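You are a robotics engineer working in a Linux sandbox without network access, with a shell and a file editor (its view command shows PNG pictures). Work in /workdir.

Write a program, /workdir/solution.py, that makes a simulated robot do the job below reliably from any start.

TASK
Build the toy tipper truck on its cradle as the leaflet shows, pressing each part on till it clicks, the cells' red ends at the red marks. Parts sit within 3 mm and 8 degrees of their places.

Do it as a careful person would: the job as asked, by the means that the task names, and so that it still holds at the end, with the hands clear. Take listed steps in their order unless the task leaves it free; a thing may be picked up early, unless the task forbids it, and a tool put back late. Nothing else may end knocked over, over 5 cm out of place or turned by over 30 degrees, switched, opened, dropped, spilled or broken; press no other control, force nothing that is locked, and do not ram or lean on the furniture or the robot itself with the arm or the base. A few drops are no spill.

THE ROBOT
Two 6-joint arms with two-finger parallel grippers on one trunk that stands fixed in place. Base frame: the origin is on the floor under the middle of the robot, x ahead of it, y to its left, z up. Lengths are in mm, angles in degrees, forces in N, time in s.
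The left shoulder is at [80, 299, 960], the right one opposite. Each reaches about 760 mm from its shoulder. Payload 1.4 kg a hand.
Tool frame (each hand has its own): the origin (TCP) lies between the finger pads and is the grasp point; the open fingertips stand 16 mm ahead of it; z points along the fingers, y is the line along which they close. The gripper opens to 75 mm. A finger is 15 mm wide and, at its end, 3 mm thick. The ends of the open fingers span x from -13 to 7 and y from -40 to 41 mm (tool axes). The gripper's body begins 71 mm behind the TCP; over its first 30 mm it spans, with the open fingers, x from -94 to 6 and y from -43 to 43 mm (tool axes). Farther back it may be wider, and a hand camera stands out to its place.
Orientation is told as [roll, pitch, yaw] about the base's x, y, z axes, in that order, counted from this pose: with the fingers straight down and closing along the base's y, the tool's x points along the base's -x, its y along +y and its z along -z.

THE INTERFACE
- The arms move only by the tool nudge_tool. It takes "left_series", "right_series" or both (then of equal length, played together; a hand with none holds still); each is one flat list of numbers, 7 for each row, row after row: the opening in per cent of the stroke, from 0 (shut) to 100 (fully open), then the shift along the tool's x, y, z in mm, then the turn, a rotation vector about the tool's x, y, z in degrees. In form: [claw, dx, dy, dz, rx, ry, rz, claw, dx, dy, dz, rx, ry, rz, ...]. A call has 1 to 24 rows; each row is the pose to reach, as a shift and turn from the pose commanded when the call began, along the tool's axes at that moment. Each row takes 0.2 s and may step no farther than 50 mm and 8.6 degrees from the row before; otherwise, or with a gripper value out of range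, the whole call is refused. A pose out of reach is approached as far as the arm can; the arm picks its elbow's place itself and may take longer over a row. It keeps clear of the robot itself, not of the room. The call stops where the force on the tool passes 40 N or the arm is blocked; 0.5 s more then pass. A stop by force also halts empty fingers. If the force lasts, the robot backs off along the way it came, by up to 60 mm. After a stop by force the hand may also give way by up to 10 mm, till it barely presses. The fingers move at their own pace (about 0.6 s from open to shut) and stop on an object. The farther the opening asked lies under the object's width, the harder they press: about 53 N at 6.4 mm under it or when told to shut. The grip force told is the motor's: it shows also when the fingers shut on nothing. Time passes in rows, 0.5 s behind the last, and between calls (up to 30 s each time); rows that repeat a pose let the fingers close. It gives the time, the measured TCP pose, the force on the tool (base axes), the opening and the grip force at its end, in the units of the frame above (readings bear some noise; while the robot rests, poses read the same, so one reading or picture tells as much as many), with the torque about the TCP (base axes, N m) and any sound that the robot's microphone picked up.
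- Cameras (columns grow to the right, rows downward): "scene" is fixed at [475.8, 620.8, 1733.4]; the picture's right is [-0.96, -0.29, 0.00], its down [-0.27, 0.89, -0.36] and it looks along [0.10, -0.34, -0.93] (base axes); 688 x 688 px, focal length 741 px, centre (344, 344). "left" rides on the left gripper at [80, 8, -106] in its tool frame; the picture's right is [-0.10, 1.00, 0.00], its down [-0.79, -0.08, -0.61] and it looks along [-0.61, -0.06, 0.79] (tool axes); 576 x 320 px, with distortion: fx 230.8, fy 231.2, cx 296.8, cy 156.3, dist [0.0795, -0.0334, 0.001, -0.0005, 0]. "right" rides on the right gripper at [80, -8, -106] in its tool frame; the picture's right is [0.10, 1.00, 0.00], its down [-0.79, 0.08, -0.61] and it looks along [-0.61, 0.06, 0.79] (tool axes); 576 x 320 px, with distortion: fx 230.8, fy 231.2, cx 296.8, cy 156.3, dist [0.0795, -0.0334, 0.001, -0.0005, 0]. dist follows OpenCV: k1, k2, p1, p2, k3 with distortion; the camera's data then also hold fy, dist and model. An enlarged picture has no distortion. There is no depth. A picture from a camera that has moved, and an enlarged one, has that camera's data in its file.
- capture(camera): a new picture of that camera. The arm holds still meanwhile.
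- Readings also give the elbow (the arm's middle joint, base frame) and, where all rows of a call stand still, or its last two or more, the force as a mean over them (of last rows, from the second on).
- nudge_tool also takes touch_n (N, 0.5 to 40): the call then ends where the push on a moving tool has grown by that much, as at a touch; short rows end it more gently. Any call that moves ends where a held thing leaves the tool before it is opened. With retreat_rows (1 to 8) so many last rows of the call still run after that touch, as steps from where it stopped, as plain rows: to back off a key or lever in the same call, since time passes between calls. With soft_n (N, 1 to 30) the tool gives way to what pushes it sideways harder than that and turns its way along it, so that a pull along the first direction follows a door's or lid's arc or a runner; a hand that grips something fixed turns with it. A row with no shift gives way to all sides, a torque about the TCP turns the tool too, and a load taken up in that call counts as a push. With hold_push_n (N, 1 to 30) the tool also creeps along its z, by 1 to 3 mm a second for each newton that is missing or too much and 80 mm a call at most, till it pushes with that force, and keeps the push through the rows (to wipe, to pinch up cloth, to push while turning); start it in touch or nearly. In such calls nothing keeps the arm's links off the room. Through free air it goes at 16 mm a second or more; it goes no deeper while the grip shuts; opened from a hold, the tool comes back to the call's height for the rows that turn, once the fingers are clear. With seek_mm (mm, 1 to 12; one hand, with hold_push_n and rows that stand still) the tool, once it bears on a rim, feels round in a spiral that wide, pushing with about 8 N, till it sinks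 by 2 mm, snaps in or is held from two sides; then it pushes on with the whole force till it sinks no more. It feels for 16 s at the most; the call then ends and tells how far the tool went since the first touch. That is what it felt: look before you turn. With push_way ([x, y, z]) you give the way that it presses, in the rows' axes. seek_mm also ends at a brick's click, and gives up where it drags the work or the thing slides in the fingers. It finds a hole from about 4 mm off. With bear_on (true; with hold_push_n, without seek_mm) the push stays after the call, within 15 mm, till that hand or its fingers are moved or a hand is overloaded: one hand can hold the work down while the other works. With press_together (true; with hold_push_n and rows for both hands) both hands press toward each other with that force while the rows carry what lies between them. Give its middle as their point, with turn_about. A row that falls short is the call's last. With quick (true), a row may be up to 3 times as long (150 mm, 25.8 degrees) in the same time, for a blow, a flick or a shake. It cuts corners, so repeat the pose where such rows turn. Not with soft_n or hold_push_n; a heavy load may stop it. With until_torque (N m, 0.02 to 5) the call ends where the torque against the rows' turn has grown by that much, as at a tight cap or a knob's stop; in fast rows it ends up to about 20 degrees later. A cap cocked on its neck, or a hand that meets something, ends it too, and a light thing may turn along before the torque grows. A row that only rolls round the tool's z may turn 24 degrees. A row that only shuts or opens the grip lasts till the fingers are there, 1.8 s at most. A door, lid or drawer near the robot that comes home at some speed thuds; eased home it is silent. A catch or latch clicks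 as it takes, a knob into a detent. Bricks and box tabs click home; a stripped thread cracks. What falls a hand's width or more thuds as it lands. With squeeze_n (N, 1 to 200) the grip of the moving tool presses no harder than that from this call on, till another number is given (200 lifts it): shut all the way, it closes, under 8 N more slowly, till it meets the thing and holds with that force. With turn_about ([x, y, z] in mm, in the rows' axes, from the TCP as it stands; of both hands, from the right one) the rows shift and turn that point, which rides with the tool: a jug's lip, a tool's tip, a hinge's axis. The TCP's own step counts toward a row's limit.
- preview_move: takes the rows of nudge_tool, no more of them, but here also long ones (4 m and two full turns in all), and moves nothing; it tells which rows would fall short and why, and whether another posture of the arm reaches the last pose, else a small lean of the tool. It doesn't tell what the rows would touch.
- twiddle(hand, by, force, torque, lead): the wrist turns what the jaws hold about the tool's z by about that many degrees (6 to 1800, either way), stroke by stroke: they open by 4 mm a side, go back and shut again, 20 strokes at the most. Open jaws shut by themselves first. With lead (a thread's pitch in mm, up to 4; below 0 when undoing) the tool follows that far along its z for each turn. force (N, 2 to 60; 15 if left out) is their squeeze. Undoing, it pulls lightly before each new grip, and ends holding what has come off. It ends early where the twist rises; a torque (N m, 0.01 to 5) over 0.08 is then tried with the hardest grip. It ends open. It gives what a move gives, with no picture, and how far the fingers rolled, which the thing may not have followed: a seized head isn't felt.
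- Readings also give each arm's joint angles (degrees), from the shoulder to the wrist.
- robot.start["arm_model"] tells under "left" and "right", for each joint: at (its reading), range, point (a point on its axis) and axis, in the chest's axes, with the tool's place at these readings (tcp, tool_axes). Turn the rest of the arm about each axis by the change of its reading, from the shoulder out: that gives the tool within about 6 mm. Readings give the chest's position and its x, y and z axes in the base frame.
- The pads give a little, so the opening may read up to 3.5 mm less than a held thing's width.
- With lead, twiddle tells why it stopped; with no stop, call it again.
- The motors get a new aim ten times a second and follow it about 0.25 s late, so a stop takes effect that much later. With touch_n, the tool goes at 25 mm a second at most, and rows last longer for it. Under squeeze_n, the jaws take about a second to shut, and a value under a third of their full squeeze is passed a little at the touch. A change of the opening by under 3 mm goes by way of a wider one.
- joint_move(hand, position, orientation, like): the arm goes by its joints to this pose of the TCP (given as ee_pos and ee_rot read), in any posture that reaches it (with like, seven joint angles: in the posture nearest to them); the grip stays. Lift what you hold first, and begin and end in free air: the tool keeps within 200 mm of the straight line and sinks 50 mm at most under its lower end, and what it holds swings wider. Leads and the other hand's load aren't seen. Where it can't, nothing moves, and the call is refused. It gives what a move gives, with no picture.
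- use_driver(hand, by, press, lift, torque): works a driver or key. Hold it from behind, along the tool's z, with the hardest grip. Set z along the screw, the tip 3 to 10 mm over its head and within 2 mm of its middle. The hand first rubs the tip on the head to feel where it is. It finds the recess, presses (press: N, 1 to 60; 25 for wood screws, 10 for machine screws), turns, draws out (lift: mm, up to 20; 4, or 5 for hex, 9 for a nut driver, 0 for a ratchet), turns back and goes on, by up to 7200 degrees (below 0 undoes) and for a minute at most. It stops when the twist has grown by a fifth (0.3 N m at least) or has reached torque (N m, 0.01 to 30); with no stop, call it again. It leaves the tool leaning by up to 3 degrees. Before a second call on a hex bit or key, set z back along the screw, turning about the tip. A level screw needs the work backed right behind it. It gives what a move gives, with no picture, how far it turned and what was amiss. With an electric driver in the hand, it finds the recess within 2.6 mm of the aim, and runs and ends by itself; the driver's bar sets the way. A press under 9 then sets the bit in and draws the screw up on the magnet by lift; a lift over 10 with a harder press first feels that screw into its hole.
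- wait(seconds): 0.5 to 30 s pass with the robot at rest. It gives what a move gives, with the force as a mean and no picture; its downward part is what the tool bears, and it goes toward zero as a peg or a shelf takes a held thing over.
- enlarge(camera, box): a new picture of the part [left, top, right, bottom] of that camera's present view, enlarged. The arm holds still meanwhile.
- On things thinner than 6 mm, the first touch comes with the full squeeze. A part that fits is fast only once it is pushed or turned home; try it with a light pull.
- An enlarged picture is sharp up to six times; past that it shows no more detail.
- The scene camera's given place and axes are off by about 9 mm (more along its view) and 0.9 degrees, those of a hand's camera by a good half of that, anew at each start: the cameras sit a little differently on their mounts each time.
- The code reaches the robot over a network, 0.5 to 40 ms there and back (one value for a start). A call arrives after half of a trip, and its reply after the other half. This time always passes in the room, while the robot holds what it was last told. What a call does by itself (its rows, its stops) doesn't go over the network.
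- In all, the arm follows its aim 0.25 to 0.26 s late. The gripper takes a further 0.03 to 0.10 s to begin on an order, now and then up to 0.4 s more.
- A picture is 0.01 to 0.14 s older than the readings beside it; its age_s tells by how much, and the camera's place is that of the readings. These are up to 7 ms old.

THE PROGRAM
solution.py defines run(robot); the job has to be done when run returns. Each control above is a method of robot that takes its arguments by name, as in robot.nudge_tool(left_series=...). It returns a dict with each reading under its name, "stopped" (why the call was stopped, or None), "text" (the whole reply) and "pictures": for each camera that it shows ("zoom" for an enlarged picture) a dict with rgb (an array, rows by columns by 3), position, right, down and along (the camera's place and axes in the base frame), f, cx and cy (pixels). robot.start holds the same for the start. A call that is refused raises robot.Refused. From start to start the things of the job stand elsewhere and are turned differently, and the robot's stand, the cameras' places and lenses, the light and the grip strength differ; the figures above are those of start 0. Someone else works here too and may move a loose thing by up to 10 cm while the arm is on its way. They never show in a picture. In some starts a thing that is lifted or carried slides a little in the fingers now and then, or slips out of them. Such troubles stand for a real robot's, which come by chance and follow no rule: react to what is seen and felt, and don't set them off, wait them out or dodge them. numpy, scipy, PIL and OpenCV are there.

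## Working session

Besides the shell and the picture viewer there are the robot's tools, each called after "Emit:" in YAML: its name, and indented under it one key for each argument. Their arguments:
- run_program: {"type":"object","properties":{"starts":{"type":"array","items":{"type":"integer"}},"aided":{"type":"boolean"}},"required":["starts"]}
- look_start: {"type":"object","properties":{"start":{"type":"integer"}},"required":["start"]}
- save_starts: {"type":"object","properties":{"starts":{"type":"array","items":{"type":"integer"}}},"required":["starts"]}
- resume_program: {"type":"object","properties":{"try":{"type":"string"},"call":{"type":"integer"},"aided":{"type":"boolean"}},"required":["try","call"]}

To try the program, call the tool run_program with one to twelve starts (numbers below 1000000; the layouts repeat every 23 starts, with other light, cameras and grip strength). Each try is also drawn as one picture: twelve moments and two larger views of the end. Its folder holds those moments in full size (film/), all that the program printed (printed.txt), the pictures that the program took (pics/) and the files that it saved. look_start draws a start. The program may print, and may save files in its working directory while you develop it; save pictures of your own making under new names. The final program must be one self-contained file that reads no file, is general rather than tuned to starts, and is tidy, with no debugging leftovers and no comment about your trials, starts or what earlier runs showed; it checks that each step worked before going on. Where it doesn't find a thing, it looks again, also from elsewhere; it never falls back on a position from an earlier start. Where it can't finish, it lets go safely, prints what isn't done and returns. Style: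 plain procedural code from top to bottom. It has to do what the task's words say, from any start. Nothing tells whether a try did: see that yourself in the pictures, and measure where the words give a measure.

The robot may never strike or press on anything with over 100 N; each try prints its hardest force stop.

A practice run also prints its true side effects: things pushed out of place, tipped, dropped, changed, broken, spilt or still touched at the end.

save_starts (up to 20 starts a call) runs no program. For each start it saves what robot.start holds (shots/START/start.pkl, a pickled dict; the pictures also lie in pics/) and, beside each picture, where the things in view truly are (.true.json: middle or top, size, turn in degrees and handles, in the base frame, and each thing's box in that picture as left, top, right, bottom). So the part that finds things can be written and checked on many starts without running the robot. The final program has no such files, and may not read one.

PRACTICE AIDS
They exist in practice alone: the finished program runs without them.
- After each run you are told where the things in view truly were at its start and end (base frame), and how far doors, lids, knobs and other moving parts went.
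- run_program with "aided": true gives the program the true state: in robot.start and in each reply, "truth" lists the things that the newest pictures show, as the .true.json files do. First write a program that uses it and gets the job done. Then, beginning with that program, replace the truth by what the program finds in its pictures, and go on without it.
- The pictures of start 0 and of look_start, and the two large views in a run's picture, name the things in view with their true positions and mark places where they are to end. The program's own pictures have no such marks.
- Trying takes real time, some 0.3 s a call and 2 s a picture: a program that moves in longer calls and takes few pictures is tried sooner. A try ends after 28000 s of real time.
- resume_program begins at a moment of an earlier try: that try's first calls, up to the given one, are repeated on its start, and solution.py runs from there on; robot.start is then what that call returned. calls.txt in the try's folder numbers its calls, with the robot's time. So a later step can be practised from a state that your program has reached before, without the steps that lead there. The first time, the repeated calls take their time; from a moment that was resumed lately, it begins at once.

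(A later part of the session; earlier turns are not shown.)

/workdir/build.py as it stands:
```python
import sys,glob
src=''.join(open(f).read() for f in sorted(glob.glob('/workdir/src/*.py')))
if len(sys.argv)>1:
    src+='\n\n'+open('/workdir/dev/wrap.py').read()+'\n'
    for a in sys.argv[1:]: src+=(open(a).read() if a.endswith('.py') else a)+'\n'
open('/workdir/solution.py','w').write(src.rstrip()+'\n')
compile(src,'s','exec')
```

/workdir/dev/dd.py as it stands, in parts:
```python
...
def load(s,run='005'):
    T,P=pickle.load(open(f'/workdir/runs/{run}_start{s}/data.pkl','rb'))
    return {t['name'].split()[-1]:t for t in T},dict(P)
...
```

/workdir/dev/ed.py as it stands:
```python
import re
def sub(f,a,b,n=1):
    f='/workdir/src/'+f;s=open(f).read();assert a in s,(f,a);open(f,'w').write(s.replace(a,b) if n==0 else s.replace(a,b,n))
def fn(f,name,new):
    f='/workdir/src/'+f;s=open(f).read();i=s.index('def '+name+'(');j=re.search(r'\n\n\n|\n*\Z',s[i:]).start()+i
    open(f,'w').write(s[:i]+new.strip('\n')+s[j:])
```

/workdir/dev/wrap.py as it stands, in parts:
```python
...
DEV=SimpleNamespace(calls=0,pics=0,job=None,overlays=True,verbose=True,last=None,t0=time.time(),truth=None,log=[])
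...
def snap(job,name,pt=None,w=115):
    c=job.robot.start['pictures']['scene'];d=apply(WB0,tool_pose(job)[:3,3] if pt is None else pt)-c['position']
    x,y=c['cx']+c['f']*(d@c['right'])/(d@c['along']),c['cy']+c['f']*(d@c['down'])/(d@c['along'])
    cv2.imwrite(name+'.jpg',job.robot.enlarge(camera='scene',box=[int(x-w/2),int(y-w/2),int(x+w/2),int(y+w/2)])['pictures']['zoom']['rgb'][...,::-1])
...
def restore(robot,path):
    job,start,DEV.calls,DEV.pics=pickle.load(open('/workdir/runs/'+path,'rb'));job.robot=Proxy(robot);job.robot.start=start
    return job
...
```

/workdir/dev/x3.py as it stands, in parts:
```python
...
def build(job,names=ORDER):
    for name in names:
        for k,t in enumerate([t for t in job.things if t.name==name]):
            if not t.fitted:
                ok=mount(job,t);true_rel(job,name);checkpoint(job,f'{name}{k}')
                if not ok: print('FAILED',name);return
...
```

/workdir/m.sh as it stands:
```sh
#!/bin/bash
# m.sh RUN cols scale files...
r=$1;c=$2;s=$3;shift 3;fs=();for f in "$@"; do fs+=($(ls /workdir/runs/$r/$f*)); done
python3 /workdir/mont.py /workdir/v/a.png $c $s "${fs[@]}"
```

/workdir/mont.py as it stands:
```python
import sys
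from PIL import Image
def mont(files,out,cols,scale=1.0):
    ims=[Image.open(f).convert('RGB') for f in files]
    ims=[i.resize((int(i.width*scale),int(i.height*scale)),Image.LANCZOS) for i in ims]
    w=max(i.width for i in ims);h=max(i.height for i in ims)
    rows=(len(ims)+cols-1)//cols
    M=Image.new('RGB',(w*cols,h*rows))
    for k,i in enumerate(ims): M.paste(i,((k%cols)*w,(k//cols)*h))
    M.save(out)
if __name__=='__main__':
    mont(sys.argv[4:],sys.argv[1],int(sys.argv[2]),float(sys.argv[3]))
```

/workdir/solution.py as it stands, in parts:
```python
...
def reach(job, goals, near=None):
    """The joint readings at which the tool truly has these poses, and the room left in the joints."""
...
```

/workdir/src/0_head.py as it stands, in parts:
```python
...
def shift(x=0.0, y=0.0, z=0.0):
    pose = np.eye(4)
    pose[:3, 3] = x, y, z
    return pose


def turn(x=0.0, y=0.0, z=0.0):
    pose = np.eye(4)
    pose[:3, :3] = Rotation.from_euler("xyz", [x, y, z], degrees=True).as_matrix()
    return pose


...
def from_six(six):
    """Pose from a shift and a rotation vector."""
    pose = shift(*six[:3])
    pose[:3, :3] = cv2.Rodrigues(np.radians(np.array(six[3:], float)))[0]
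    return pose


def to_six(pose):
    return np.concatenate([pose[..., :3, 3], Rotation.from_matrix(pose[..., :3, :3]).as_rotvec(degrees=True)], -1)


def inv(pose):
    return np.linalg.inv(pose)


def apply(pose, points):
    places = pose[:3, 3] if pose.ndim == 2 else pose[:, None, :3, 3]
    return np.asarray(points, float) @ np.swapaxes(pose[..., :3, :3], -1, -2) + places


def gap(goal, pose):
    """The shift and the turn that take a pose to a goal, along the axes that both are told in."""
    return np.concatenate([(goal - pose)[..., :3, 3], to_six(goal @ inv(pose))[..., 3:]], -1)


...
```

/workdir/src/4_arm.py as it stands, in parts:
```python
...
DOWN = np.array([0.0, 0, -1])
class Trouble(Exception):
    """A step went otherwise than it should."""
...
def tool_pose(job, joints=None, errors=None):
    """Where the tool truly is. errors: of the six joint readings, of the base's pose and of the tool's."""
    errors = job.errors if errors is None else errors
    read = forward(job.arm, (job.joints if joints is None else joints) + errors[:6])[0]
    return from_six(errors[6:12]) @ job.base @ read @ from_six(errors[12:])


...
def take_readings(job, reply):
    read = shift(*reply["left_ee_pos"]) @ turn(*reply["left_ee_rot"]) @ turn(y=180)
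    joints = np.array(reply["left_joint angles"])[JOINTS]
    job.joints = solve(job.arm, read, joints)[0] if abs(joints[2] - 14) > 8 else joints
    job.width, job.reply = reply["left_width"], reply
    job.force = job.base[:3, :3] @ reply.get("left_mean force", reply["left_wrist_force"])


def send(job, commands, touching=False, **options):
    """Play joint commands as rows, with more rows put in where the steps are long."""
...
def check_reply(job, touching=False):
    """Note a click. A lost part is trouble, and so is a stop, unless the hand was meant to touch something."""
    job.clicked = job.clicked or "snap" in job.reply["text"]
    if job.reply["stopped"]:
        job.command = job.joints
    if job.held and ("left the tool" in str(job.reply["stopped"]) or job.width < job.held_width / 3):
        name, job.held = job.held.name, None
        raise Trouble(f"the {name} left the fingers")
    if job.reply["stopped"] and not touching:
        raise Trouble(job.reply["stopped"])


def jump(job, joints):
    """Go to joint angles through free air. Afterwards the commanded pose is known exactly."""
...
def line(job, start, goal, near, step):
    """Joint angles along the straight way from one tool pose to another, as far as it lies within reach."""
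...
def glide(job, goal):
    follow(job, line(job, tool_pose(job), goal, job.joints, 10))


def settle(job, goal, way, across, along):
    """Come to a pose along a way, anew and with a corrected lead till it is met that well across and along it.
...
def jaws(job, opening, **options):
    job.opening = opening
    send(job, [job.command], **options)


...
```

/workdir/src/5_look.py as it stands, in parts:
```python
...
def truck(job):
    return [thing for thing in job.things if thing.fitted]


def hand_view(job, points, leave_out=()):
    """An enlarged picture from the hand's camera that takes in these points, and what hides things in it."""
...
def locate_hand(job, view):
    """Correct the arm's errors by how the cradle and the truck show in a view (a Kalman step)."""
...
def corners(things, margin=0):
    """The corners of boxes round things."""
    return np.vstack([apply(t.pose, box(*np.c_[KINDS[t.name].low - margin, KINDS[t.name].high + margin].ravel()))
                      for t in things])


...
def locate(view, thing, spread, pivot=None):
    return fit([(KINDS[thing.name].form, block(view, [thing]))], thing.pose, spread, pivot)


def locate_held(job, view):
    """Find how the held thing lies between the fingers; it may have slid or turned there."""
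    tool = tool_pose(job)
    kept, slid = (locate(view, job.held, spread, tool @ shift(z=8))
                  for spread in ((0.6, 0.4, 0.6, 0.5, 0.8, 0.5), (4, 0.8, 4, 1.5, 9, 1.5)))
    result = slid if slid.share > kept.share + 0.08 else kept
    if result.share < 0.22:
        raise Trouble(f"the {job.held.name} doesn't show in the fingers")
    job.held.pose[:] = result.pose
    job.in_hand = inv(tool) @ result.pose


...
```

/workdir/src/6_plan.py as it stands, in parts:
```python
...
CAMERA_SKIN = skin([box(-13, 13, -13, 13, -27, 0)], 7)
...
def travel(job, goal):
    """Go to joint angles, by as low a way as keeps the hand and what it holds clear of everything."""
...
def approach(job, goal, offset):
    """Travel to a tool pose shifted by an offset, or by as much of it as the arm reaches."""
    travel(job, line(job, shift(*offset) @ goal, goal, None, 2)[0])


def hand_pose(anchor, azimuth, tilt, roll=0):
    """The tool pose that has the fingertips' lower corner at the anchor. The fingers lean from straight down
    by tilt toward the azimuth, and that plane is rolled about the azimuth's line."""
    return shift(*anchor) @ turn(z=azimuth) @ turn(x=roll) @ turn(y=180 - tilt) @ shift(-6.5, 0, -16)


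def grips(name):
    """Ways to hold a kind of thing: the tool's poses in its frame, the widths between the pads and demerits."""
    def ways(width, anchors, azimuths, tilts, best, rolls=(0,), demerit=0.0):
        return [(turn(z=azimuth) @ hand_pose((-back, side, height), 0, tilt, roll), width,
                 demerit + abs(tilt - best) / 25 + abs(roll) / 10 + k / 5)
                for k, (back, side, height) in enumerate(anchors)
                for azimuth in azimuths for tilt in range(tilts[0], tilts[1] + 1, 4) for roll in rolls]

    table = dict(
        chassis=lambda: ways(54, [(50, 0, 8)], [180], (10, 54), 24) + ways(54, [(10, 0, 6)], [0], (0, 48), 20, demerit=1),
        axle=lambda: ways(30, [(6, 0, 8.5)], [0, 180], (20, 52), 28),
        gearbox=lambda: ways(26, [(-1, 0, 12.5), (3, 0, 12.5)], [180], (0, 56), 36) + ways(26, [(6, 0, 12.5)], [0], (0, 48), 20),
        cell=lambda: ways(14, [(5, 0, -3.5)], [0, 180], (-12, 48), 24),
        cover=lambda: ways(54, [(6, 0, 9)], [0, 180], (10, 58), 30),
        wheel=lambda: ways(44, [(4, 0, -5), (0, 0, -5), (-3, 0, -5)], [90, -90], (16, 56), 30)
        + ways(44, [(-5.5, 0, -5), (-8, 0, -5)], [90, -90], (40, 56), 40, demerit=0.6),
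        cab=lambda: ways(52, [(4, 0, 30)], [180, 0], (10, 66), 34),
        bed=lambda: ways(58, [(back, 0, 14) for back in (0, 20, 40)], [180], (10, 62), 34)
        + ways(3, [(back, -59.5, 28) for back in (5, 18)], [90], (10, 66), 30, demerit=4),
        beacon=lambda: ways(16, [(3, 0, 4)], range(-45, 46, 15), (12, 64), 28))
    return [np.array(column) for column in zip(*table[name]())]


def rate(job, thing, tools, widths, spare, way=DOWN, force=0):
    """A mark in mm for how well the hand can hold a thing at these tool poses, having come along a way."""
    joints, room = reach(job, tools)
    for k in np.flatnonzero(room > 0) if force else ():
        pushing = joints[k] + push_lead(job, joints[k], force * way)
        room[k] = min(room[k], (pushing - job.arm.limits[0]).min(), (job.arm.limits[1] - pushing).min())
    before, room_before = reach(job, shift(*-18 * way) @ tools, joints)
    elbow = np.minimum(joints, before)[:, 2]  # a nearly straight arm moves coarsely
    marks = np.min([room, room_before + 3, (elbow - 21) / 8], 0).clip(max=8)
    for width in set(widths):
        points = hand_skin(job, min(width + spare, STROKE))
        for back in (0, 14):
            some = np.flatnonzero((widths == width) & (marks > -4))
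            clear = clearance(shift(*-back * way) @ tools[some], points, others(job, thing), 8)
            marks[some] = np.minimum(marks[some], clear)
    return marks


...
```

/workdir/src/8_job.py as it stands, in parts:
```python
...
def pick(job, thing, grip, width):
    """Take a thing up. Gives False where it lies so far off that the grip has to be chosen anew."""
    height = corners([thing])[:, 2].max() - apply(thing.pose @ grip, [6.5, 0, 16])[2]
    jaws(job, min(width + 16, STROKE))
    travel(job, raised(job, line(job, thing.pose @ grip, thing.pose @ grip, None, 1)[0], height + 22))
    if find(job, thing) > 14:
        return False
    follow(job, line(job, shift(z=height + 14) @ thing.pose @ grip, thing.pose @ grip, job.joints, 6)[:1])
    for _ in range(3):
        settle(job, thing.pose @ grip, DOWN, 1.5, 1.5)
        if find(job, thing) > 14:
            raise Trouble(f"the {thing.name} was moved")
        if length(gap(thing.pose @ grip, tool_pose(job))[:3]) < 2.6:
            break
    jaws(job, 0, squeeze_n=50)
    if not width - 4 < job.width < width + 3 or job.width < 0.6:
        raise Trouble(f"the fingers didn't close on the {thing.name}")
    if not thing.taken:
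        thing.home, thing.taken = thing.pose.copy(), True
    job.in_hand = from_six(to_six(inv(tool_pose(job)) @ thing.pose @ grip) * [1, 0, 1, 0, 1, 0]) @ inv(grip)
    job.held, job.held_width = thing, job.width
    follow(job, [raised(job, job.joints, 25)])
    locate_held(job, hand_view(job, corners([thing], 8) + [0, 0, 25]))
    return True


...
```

```bash
cd /workdir && cat > dev/r.py <<'E'
def run(robot):
    job=restore(robot,'022_start0/ck_wheel1.pkl');take_readings(job,robot.start);DEV.verbose=False
    jaws(job,20)
    for tilt,h0,h1 in ((40,14,-10),(64,45,4),(74,70,20)):
        P=lambda h:hand_pose((-105,-75,h),135,tilt)
        approach(job,P(h0),-10*DOWN)
        print('seen',locate_hand(job,hand_view(job,corners(truck(job)))))
        lead=settle(job,P(h0),DOWN,2,2)
        for h in np.arange(h0-4,h1,-4.):
            send(job,line(job,P(h+4),P(h),job.joints,9)+lead,touching=True);T=tool_pose(job)
            print(tilt,'aim',h,'tip',apply(T,[6.5,0,16])[2].round(1),'eye',(T@job.eye)[2,3].round(1),'low',apply(T@job.eye,CAMERA_SKIN)[:,2].min().round(1),'pitch',gap(P(h),T)[3:],job.force)
            if job.force[2]>7 or job.reply['stopped']: break
        if tilt==74: snap(job,'hand',(T@job.eye)[:3,3])
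        glide(job,P(h0+10))
    q=job.joints.copy();q[1]-=10;travel(job,q);q[5]=100;jump(job,q);snap(job,'side',(tool_pose(job)@job.eye)[:3,3])
E
python3 build.py dev/x1.py dev/x3.py dev/r.py
```

```text
(no output)
```

Emit:
resume_program:
  try: "022_start0"
  call: 431
  aided: true

```text
start 0: the program ran to its end; ended at 726 s after 41 calls; force stops 0; side effects: none; picture: runs/025_start0/film.png
truly, at the start (base frame, mm): truck chassis middle [546.0, 263.0, 765.0], turned -135.0 degrees; drive gearbox middle [512.0, 330.0, 759.0], turned -40.0 degrees; front axle middle [423.0, 254.0, 755.0], turned -51.0 degrees; truck wheel middle [439.0, 73.0, 776.0], turned -135.0 degrees; truck wheel middle [382.0, 17.0, 776.0], turned -135.0 degrees; truck wheel middle [482.0, 30.0, 776.0], turned -135.0 degrees; truck wheel middle [425.0, -26.0, 776.0], turned -135.0 degrees; pen cell middle [365.0, 169.0, 761.0], turned -135.0 degrees; pen cell middle [393.0, 142.0, 761.0], turned -135.0 degrees; battery cover middle [600.0, 417.0, 758.0], turned -133.0 degrees; truck cab middle [681.0, 368.0, 776.0], turned -128.0 degrees; roof beacon middle [770.0, 439.0, 756.0], turned -136.0 degrees; tipper bed middle [786.0, 354.0, 769.0], turned -135.0 degrees
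truly, at the end (base frame, mm): truck chassis middle [599.0, 175.0, 805.0], turned -135.0 degrees; drive gearbox middle [637.0, 212.0, 804.0], turned -135.0 degrees; front axle middle [559.0, 134.0, 798.0], turned 45.0 degrees; truck wheel middle [619.0, 247.0, 799.0], turned -135.0 degrees; truck wheel middle [533.0, 161.0, 798.0], turned -135.0 degrees; truck wheel middle [482.0, 30.0, 776.0], turned -135.0 degrees; truck wheel middle [425.0, -26.0, 776.0], turned -135.0 degrees; battery cover middle [594.0, 169.0, 805.0], turned -135.0 degrees; truck cab middle [681.0, 368.0, 776.0], turned -128.0 degrees; roof beacon middle [770.0, 439.0, 756.0], turned -136.0 degrees; tipper bed middle [786.0, 354.0, 769.0], turned -135.0 degrees; truck leaflet middle [748.0, 79.0, 881.0], turned -136.0 degrees; toy motor middle [788.0, -67.0, 758.0], turned -151.0 degrees; toy motor middle [770.0, -107.0, 790.0], turned -166.0 degrees; toy motor middle [764.0, -115.0, 773.0], turned -127.0 degrees; toy motor middle [800.0, -88.0, 758.0], turned 178.0 degrees
seen True
40 aim 10.0 tip 8.4 eye 54.1 low 40.7 pitch [0.2 0.  0.2] [-0.4  0.1  0.9]
40 aim 6.0 tip 2.8 eye 48.7 low 35.3 pitch [0.2 0.1 0.2] [0.4 0.1 0.7]
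40 aim 2.0 tip 0.2 eye 45.9 low 32.5 pitch [0.2 0.  0.2] [ 0.1 -1.4  1.7]
40 aim -2.0 tip -0.1 eye 45.6 low 32.2 pitch [0.2 0.  0.2] [ 1.3 -1.3  3.8]
40 aim -6.0 tip -0.4 eye 45.3 low 31.9 pitch [ 0.2 -0.   0.1] [ 3.6 -3.2  5.6]
seen True
64 aim 41.0 tip 38.7 eye 30.3 low 11.3 pitch [ 0.4  0.2 -0.1] [-0.1  0.   0.9]
64 aim 37.0 tip 33.2 eye 25.3 low 6.4 pitch [ 0.6  0.4 -0.1] [ 0.8 -0.8  0.2]
64 aim 33.0 tip 29.0 eye 21.3 low 2.5 pitch [ 0.6  0.5 -0.1] [ 0.8 -0.6  0.7]
64 aim 29.0 tip 25.3 eye 17.5 low -1.3 pitch [ 0.6  0.5 -0.1] [-0.  -1.1  0.5]
64 aim 25.0 tip 24.7 eye 16.9 low -1.9 pitch [0.6 0.5 0. ] [ 3.  -3.1  4.4]
64 aim 21.0 tip 24.5 eye 16.7 low -2.1 pitch [ 0.6  0.5 -0.1] [ 3.3 -3.4  7. ]
64 aim 17.0 tip 24.1 eye 16.3 low -2.5 pitch [ 0.6  0.5 -0.1] [ 4.1 -5.8 12.5]
seen True
74 aim 66.0 tip 65.4 eye 33.5 low 10.5 pitch [0.4 0.  0. ] [ 0.8 -0.9  1.2]
74 aim 62.0 tip 63.3 eye 31.0 low 7.9 pitch [ 0.2 -0.1  0. ] [ 0.1 -0.9  0.3]
74 aim 58.0 tip 57.4 eye 25.6 low 2.5 pitch [0.4 0.  0. ] [-0.4  0.   0.5]
74 aim 54.0 tip 55.2 eye 22.9 low -0.2 pitch [ 0.2 -0.1  0.1] [ 0.6 -0.8  0.5]
74 aim 50.0 tip 55.1 eye 22.6 low -0.6 pitch [ 0.1 -0.2  0. ] [ 3.  -2.5  5.9]
74 aim 46.0 tip 55.1 eye 22.4 low -0.8 pitch [ 0.1 -0.2  0. ] [ 3.7 -3.5  8.3]
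```

```bash
cd /workdir && ./m.sh 025_start0 2 1 hand side
```

```text
(no output)
```

View /workdir/v/a.png

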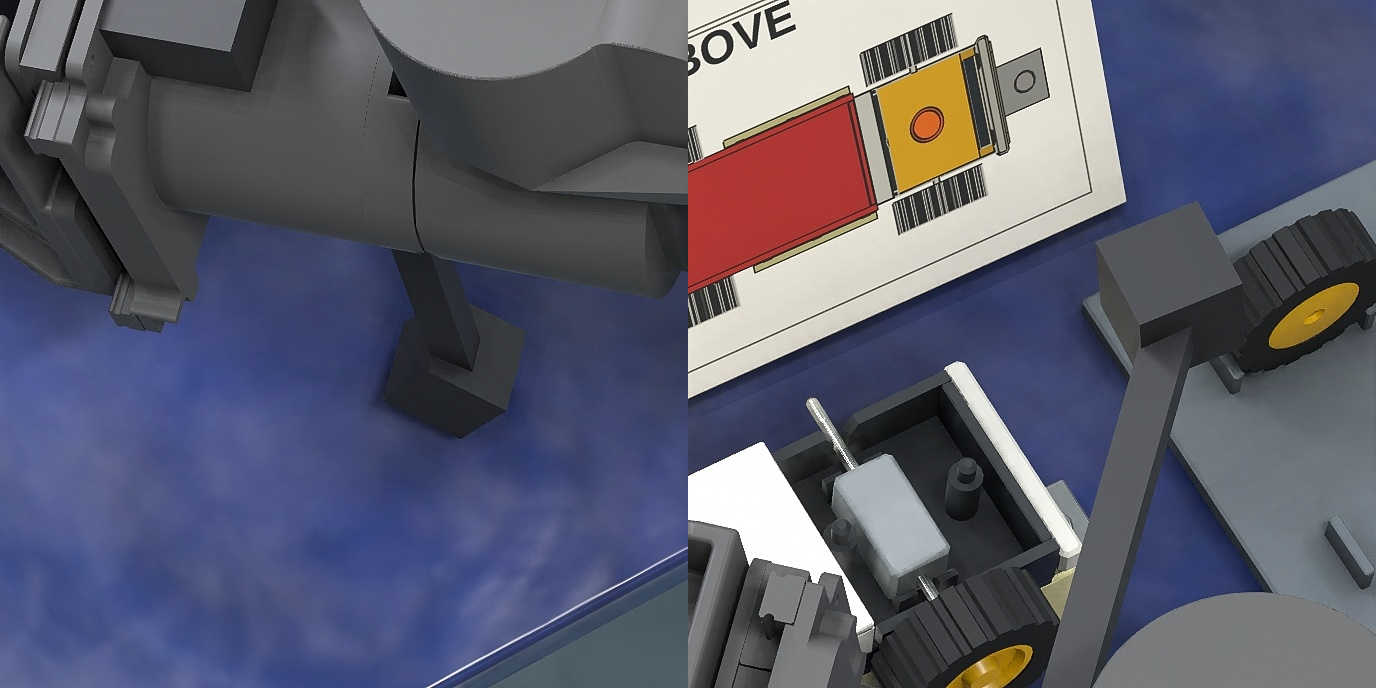

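```bash
cd /workdir && cat > /tmp/p6.py <<'E'
import os;os.environ['OMP_NUM_THREADS']='1'
exec(open('/workdir/solution.py').read())
for ck in ('024_start0/ck_cab0','020_start2/ck_cover0','016_start1/ck_cal'):
  job,start,_,_=pickle.load(open(f'/workdir/runs/{ck}.pkl','rb'))
  S=apply(job.base,job.arm.points[0]);az=146;cam=apply(job.eye,CAMERA_SKIN);print(ck,S,job.eye[:3,3])
  for h in (5,9):
   row=[]
   for roll in (-30,-20,-10,0,10,20,30):
    best=(0,)
    for off in range(-24,25,6):
        tl=np.arange(50,70,.5);T=np.array([hand_pose((0,0,h),0,t,roll) for t in tl]);low=(apply(T,cam))[...,2].min(1);tilt=tl[low>1].max()
        R=np.arange(690,760,1.)
        T=np.array([hand_pose((S[0]+r*np.cos(np.radians(az)),S[1]+r*np.sin(np.radians(az)),h),az+off,tilt,roll) for r in R])
        q,room=reach(job,T);ok=np.flatnonzero((room>-3)&(q[:,2]>21))
        if len(ok) and R[ok].max()>best[0]: best=(int(R[ok].max()),off,float(tilt))
    row.append(f'{roll}:{best}')
   print(h,*row)
E
python3 /tmp/p6.py
```

```text
024_start0/ck_cab0 [ 294.9 -470.4  171.2] [ 73.4  12.4 -99.4]
5 -30:(721, 24, 50.0) -20:(715, 18, 52.0) -10:(712, 6, 54.0) 0:(713, 0, 55.0) 10:(715, -12, 55.0) 20:(723, -24, 55.0) 30:(734, -24, 55.5)
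9 -30:(725, 24, 51.5) -20:(719, 18, 53.5) -10:(716, 12, 55.0) 0:(717, 0, 56.5) 10:(720, -12, 56.5) 20:(727, -24, 56.5) 30:(737, -24, 57.0)
020_start2/ck_cover0 [ 294.7 -470.3  171.2] [  86.8   10.7 -116. ]
5 -30:(725, 24, 50.5) -20:(718, 24, 52.0) -10:(713, 12, 53.5) 0:(713, 0, 54.5) 10:(716, -12, 54.5) 20:(724, -24, 54.5) 30:(734, -24, 54.5)
9 -30:(729, 24, 52.0) -20:(722, 24, 53.5) -10:(718, 12, 55.0) 0:(717, 0, 55.5) 10:(719, -12, 55.5) 20:(727, -18, 55.5) 30:(738, -24, 56.0)
016_start1/ck_cal [ 294.7 -470.7  171. ] [  75.7    7.5 -105. ]
5 -30:(730, 24, 51.5) -20:(724, 24, 53.0) -10:(720, 12, 54.5) 0:(720, 0, 55.5) 10:(722, -12, 55.0) 20:(729, -24, 55.0) 30:(739, -24, 55.0)
9 -30:(734, 24, 53.0) -20:(728, 18, 54.5) -10:(725, 12, 56.0) 0:(724, 0, 56.5) 10:(726, -12, 56.5) 20:(733, -24, 56.5) 30:(743, -24, 56.5)
```

```bash
cd /workdir && python3 - <<'E'
import sys;sys.path.insert(0,'/workdir/dev')
from ed import *
fn('6_plan.py','grips','''
def grips(name):
    """Ways to hold a kind of thing: the tool's poses in its frame, the widths between the pads and demerits.
    Those with a twist or a roll reach farthest and serve to fetch a thing nearer."""
    def ways(width, anchors, azimuths, tilts, best, twist=0, roll=0, demerit=0.0):
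        return [(turn(z=azimuth) @ hand_pose((-back, side, height), twist, tilt, roll), width,
                 demerit + abs(tilt - best) / 25 + (twist + roll) / 20 + k / 5)
                for k, (back, side, height) in enumerate(anchors) for azimuth in azimuths for tilt in tilts]

    if name == "chassis":
        found = (ways(54, [(50, 0, 8)], [180], range(10, 55, 4), 24)
                 + ways(54, [(10, 0, 6)], [0], range(0, 49, 4), 20, demerit=1))
    elif name == "axle":
        found = ways(30, [(6, 0, 8.5)], [0, 180], range(20, 53, 4), 28)
    elif name == "gearbox":
        found = (ways(26, [(-1, 0, 12.5), (3, 0, 12.5)], [180], range(0, 57, 4), 36)
                 + ways(26, [(6, 0, 12.5)], [0], range(0, 49, 4), 20))
    elif name == "cell":
        found = ways(14, [(5, 0, -3.5)], [0, 180], range(-12, 49, 4), 24)
    elif name == "cover":
        found = ways(54, [(6, 0, 9)], [0, 90, 180, 270][::2], range(10, 59, 4), 30)
    elif name == "wheel":
        found = (ways(44, [(4, 0, -5), (0, 0, -5), (-3, 0, -5)], [90, -90], range(16, 57, 4), 30)
                 + ways(44, [(-5.5, 0, -5), (-8, 0, -5)], [90, -90], range(40, 57, 4), 40, demerit=0.6))
    elif name == "cab":
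        found = ways(52, [(4, 0, 30)], [180, 0], range(10, 67, 4), 34) + ways(52, [(16, 0, 30)], [180], range(50, 67, 2), 34)
    elif name == "bed":
        found = (ways(58, [(0, 0, 14), (20, 0, 16), (40, 0, 22)], [180], range(10, 63, 4), 34)
                 + ways(3, [(39, 27.5, 33)], [180], range(40, 69, 2), 40, demerit=1))
        for twist in (0, 12, 24):
            found += ways(3, [(6, -59.5, 33)], [90], range(40, 69, 2), 40, twist=twist, demerit=1)
    else:
        found = ways(16, [(3, 0, 4)], range(-45, 46, 15), range(12, 53, 4), 28)
        for roll, back, height in ((0, 2, 7), (18, 1, 7), (30, 0, 8.5)):
            found += ways(16, [(back, 0, height)], [-0.8 * roll], range(48, 61), 28, roll=roll)
    return [np.array(column) for column in zip(*found)]


def squared(grip):
    """A grip as it is once the pads have turned flat faces square to themselves."""
    pad, across = apply(grip, [3, 0, 10]), grip[:3, 1]
    return shift(*pad) @ from_six(np.r_[0, 0, 0, np.degrees(np.cross(across, across.round()))]) @ shift(*-pad) @ grip
''')
sub('6_plan.py','[0, 90, 180, 270][::2]','[0, 180]')
sub('8_job.py','''    job.in_hand = from_six(to_six(inv(tool_pose(job)) @ thing.pose @ grip) * [1, 0, 1, 0, 1, 0]) @ inv(grip)
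''','''    off = from_six(to_six(inv(tool_pose(job)) @ thing.pose @ grip) * [1, 0, 1, 0, 1, 0])
    job.in_hand = off @ inv(grip if thing.name == "beacon" else squared(grip))
''')
sub('5_look.py','''    kept, slid = (locate(view, job.held, spread, tool @ shift(z=8))
                  for spread in ((0.6, 0.4, 0.6, 0.5, 0.8, 0.5), (4, 0.8, 4, 1.5, 9, 1.5)))''','''    askew = 10 if job.held.name == "beacon" else 1.5
    kept, slid = (locate(view, job.held, spread, tool @ shift(z=8))
                  for spread in ((0.6, 0.4, 0.6, 0.5, 0.8, 0.5), (4, 0.8, 4, askew, 9, askew)))''')
sub('4_arm.py','''        name, job.held = job.held.name, None
        raise Trouble(f"the {name} left the fingers")''','''        thing, job.held = job.held, None
        thing.lost = True
        raise Trouble(f"the {thing.name} left the fingers")''')
E
sed -i 's/^job0,start.*/job0,start,_,_=pickle.load(open("\/workdir\/runs\/024_start0\/ck_cab0.pkl","rb"))/; s/for name in ORDER:/for name in ORDER:\n        if name not in ("cab","bed","beacon"):\n            for t in [t for t in job.things if t.name==name]: t.pose=seat_pose(seats_for(job,name)[0]);t.fitted=True\n            continue/' /tmp/p3.py
cat > dev/r.py <<'E'
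def run(robot):
    global TRIES
    TRIES=6
    job=restore(robot,'024_start0/ck_cab0.pkl');take_readings(job,robot.start)
    build(job)
E
python3 build.py dev/x1.py dev/x3.py dev/r.py; (OMP_NUM_THREADS=1 timeout 500 python3 /tmp/p3.py 0 6 > /tmp/a.txt 2>&1 & OMP_NUM_THREADS=1 timeout 500 python3 /tmp/p3.py 9 11 1 >/tmp/b.txt 2>&1; wait); cat /tmp/a.txt /tmp/b.txt | sed 's/  */ /g' | cut -c1-120
```

```text
== start 0
 choose_grip[0] cab at [-192.1 -79.3 0. ] h 7: N [16. -0. 30.] az 180 tilt 50 final True 
 here 3.6 seat [5.6] q [ 32.4 50.5 68.1 47.5 138.8 71.8] 0s
 choose_grip[0] bed at [-256.8 4.8 0. ] h 0: N [59.5 -6. 33. ] az 102 tilt 62 final False 
 here 3.2 stage merit 6.5
 choose_grip[0] bed at [ -45.1 -182.9 0. ] h 36: N [ 0. -0. 14.] az 180 tilt 46 final True 
 here 8.0 seat [3.7] q [ 19.2 59.1 52.9 44.6 130.8 56.3] 3s
 choose_grip[0] beacon at [-305.6 -66.6 0. ] h 146: N [-1. 0.2 7. ] az -14 tilt 57 final False 
 here 0.4 stage merit 4.9
 choose_grip[0] beacon at [ 70.6 -181.2 0. ] h 84: N [-2.1 2.1 4. ] az -45 tilt 28 final True 
 here 4.0 seat [4.1] q [ 15.6 47.2 62.7 48.4 72.8 -34.7] 4s
== start 6
 choose_grip[0] cab at [-196.4 -79.3 0. ] h 0: N [ 4. -0. 30.] az 180 tilt 46 final True 
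 here 3.1 seat [5.2] q [ 29.7 51.3 65.1 49.1 134.3 69.6] 0s
 choose_grip[0] bed at [-252.6 9.1 0. ] h -4: N [59.5 -6. 33. ] az 114 tilt 56 final False 
 here 3.2 stage merit 6.5
 choose_grip[0] bed at [ 24.6 -172. 0. ] h 0: N [ 0. -0. 14.] az 180 tilt 46 final True 
 here 8.0 seat [3.7] q [ 19.2 59.1 52.9 44.6 130.8 56.3] 4s
 choose_grip[0] beacon at [-300.7 -97. 0. ] h 148: N [-2. 0. 7.] az -0 tilt 55 final True 
 here 2.3 seat [7.1] q [ 21.3 27.7 111.1 -12.5 99.6 7.8] 1s
== start 9
 choose_grip[0] cab at [-197.1 -73. 0. ] h -1: N [16. -0. 30.] az 180 tilt 50 final True 
 here 4.5 seat [5.6] q [ 32.4 50.5 68.1 47.5 138.8 71.8] 0s
 choose_grip[0] bed at [-246.2 25.3 0. ] h 13: N [59.5 -6. 33. ] az 102 tilt 60 final False 
 here 3.3 stage merit 6.5
 choose_grip[0] bed at [ 31. -159.9 0. ] h 0: N [ 0. -0. 14.] az 180 tilt 46 final True 
 here 8.0 seat [3.7] q [ 19.2 59.1 52.9 44.6 130.8 56.3] 4s
 choose_grip[0] beacon at [-292.9 -113.3 0. ] h 149: N [-2. 0. 7.] az -0 tilt 53 final True 
 here 3.3 seat [7.1] q [ 21.2 28. 108.7 -8.6 99.3 8.1] 1s
== start 11
 choose_grip[0] cab at [-181.5 -61.6 0. ] h 8: N [16. -0. 30.] az 180 tilt 52 final True 
 here 3.1 seat [5.8] q [ 33. 50.4 69.2 46.2 140.8 72. ] 0s
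 choose_grip[0] bed at [-212.3 16.8 0. ] h 3: N [59.5 -6. 33. ] az 90 tilt 58 final True 
 here 3.1 seat [4.2] q [ 7.1 34.5 104.8 -10.3 58.9 -21. ] 1s
 choose_grip[0] beacon at [-297.8 -75.8 0. ] h 146: N [-1. 0.2 7. ] az -14 tilt 56 final False 
 here 1.8 stage merit 5.3
 choose_grip[0] beacon at [ 36.6 -174.1 0. ] h 72: N [-2.1 2.1 4. ] az -45 tilt 28 final True 
 here 4.0 seat [4.1] q [ 15.6 47.2 62.7 48.4 72.8 -34.7] 4s
== start 1
 choose_grip[0] cab at [-197.1 -80. 0. ] h 0: N [ 4. -0. 30.] az 180 tilt 46 final True 
 here 3.2 seat [5.2] q [ 29.7 51.3 65.1 49.1 134.3 69.6] 0s
 choose_grip[0] bed at [-212.3 5.5 0. ] h 2: N [59.5 -6. 33. ] az 90 tilt 56 final True 
 here 3.1 seat [4.3] q [ 7.5 34.6 102.7 -6.4 60. -21.9] 1s
 choose_grip[0] beacon at [-285.1 -60.2 0. ] h 145: N [-2. 0. 7.] az -0 tilt 55 final False 
 here 1.2 stage merit 6.6
 choose_grip[0] beacon at [ 82.6 -172. 0. ] h 84: N [-2.1 2.1 4. ] az -45 tilt 28 final True 
 here 4.0 seat [4.1] q [ 15.6 47.2 62.7 48.4 72.8 -34.7] 4s
```

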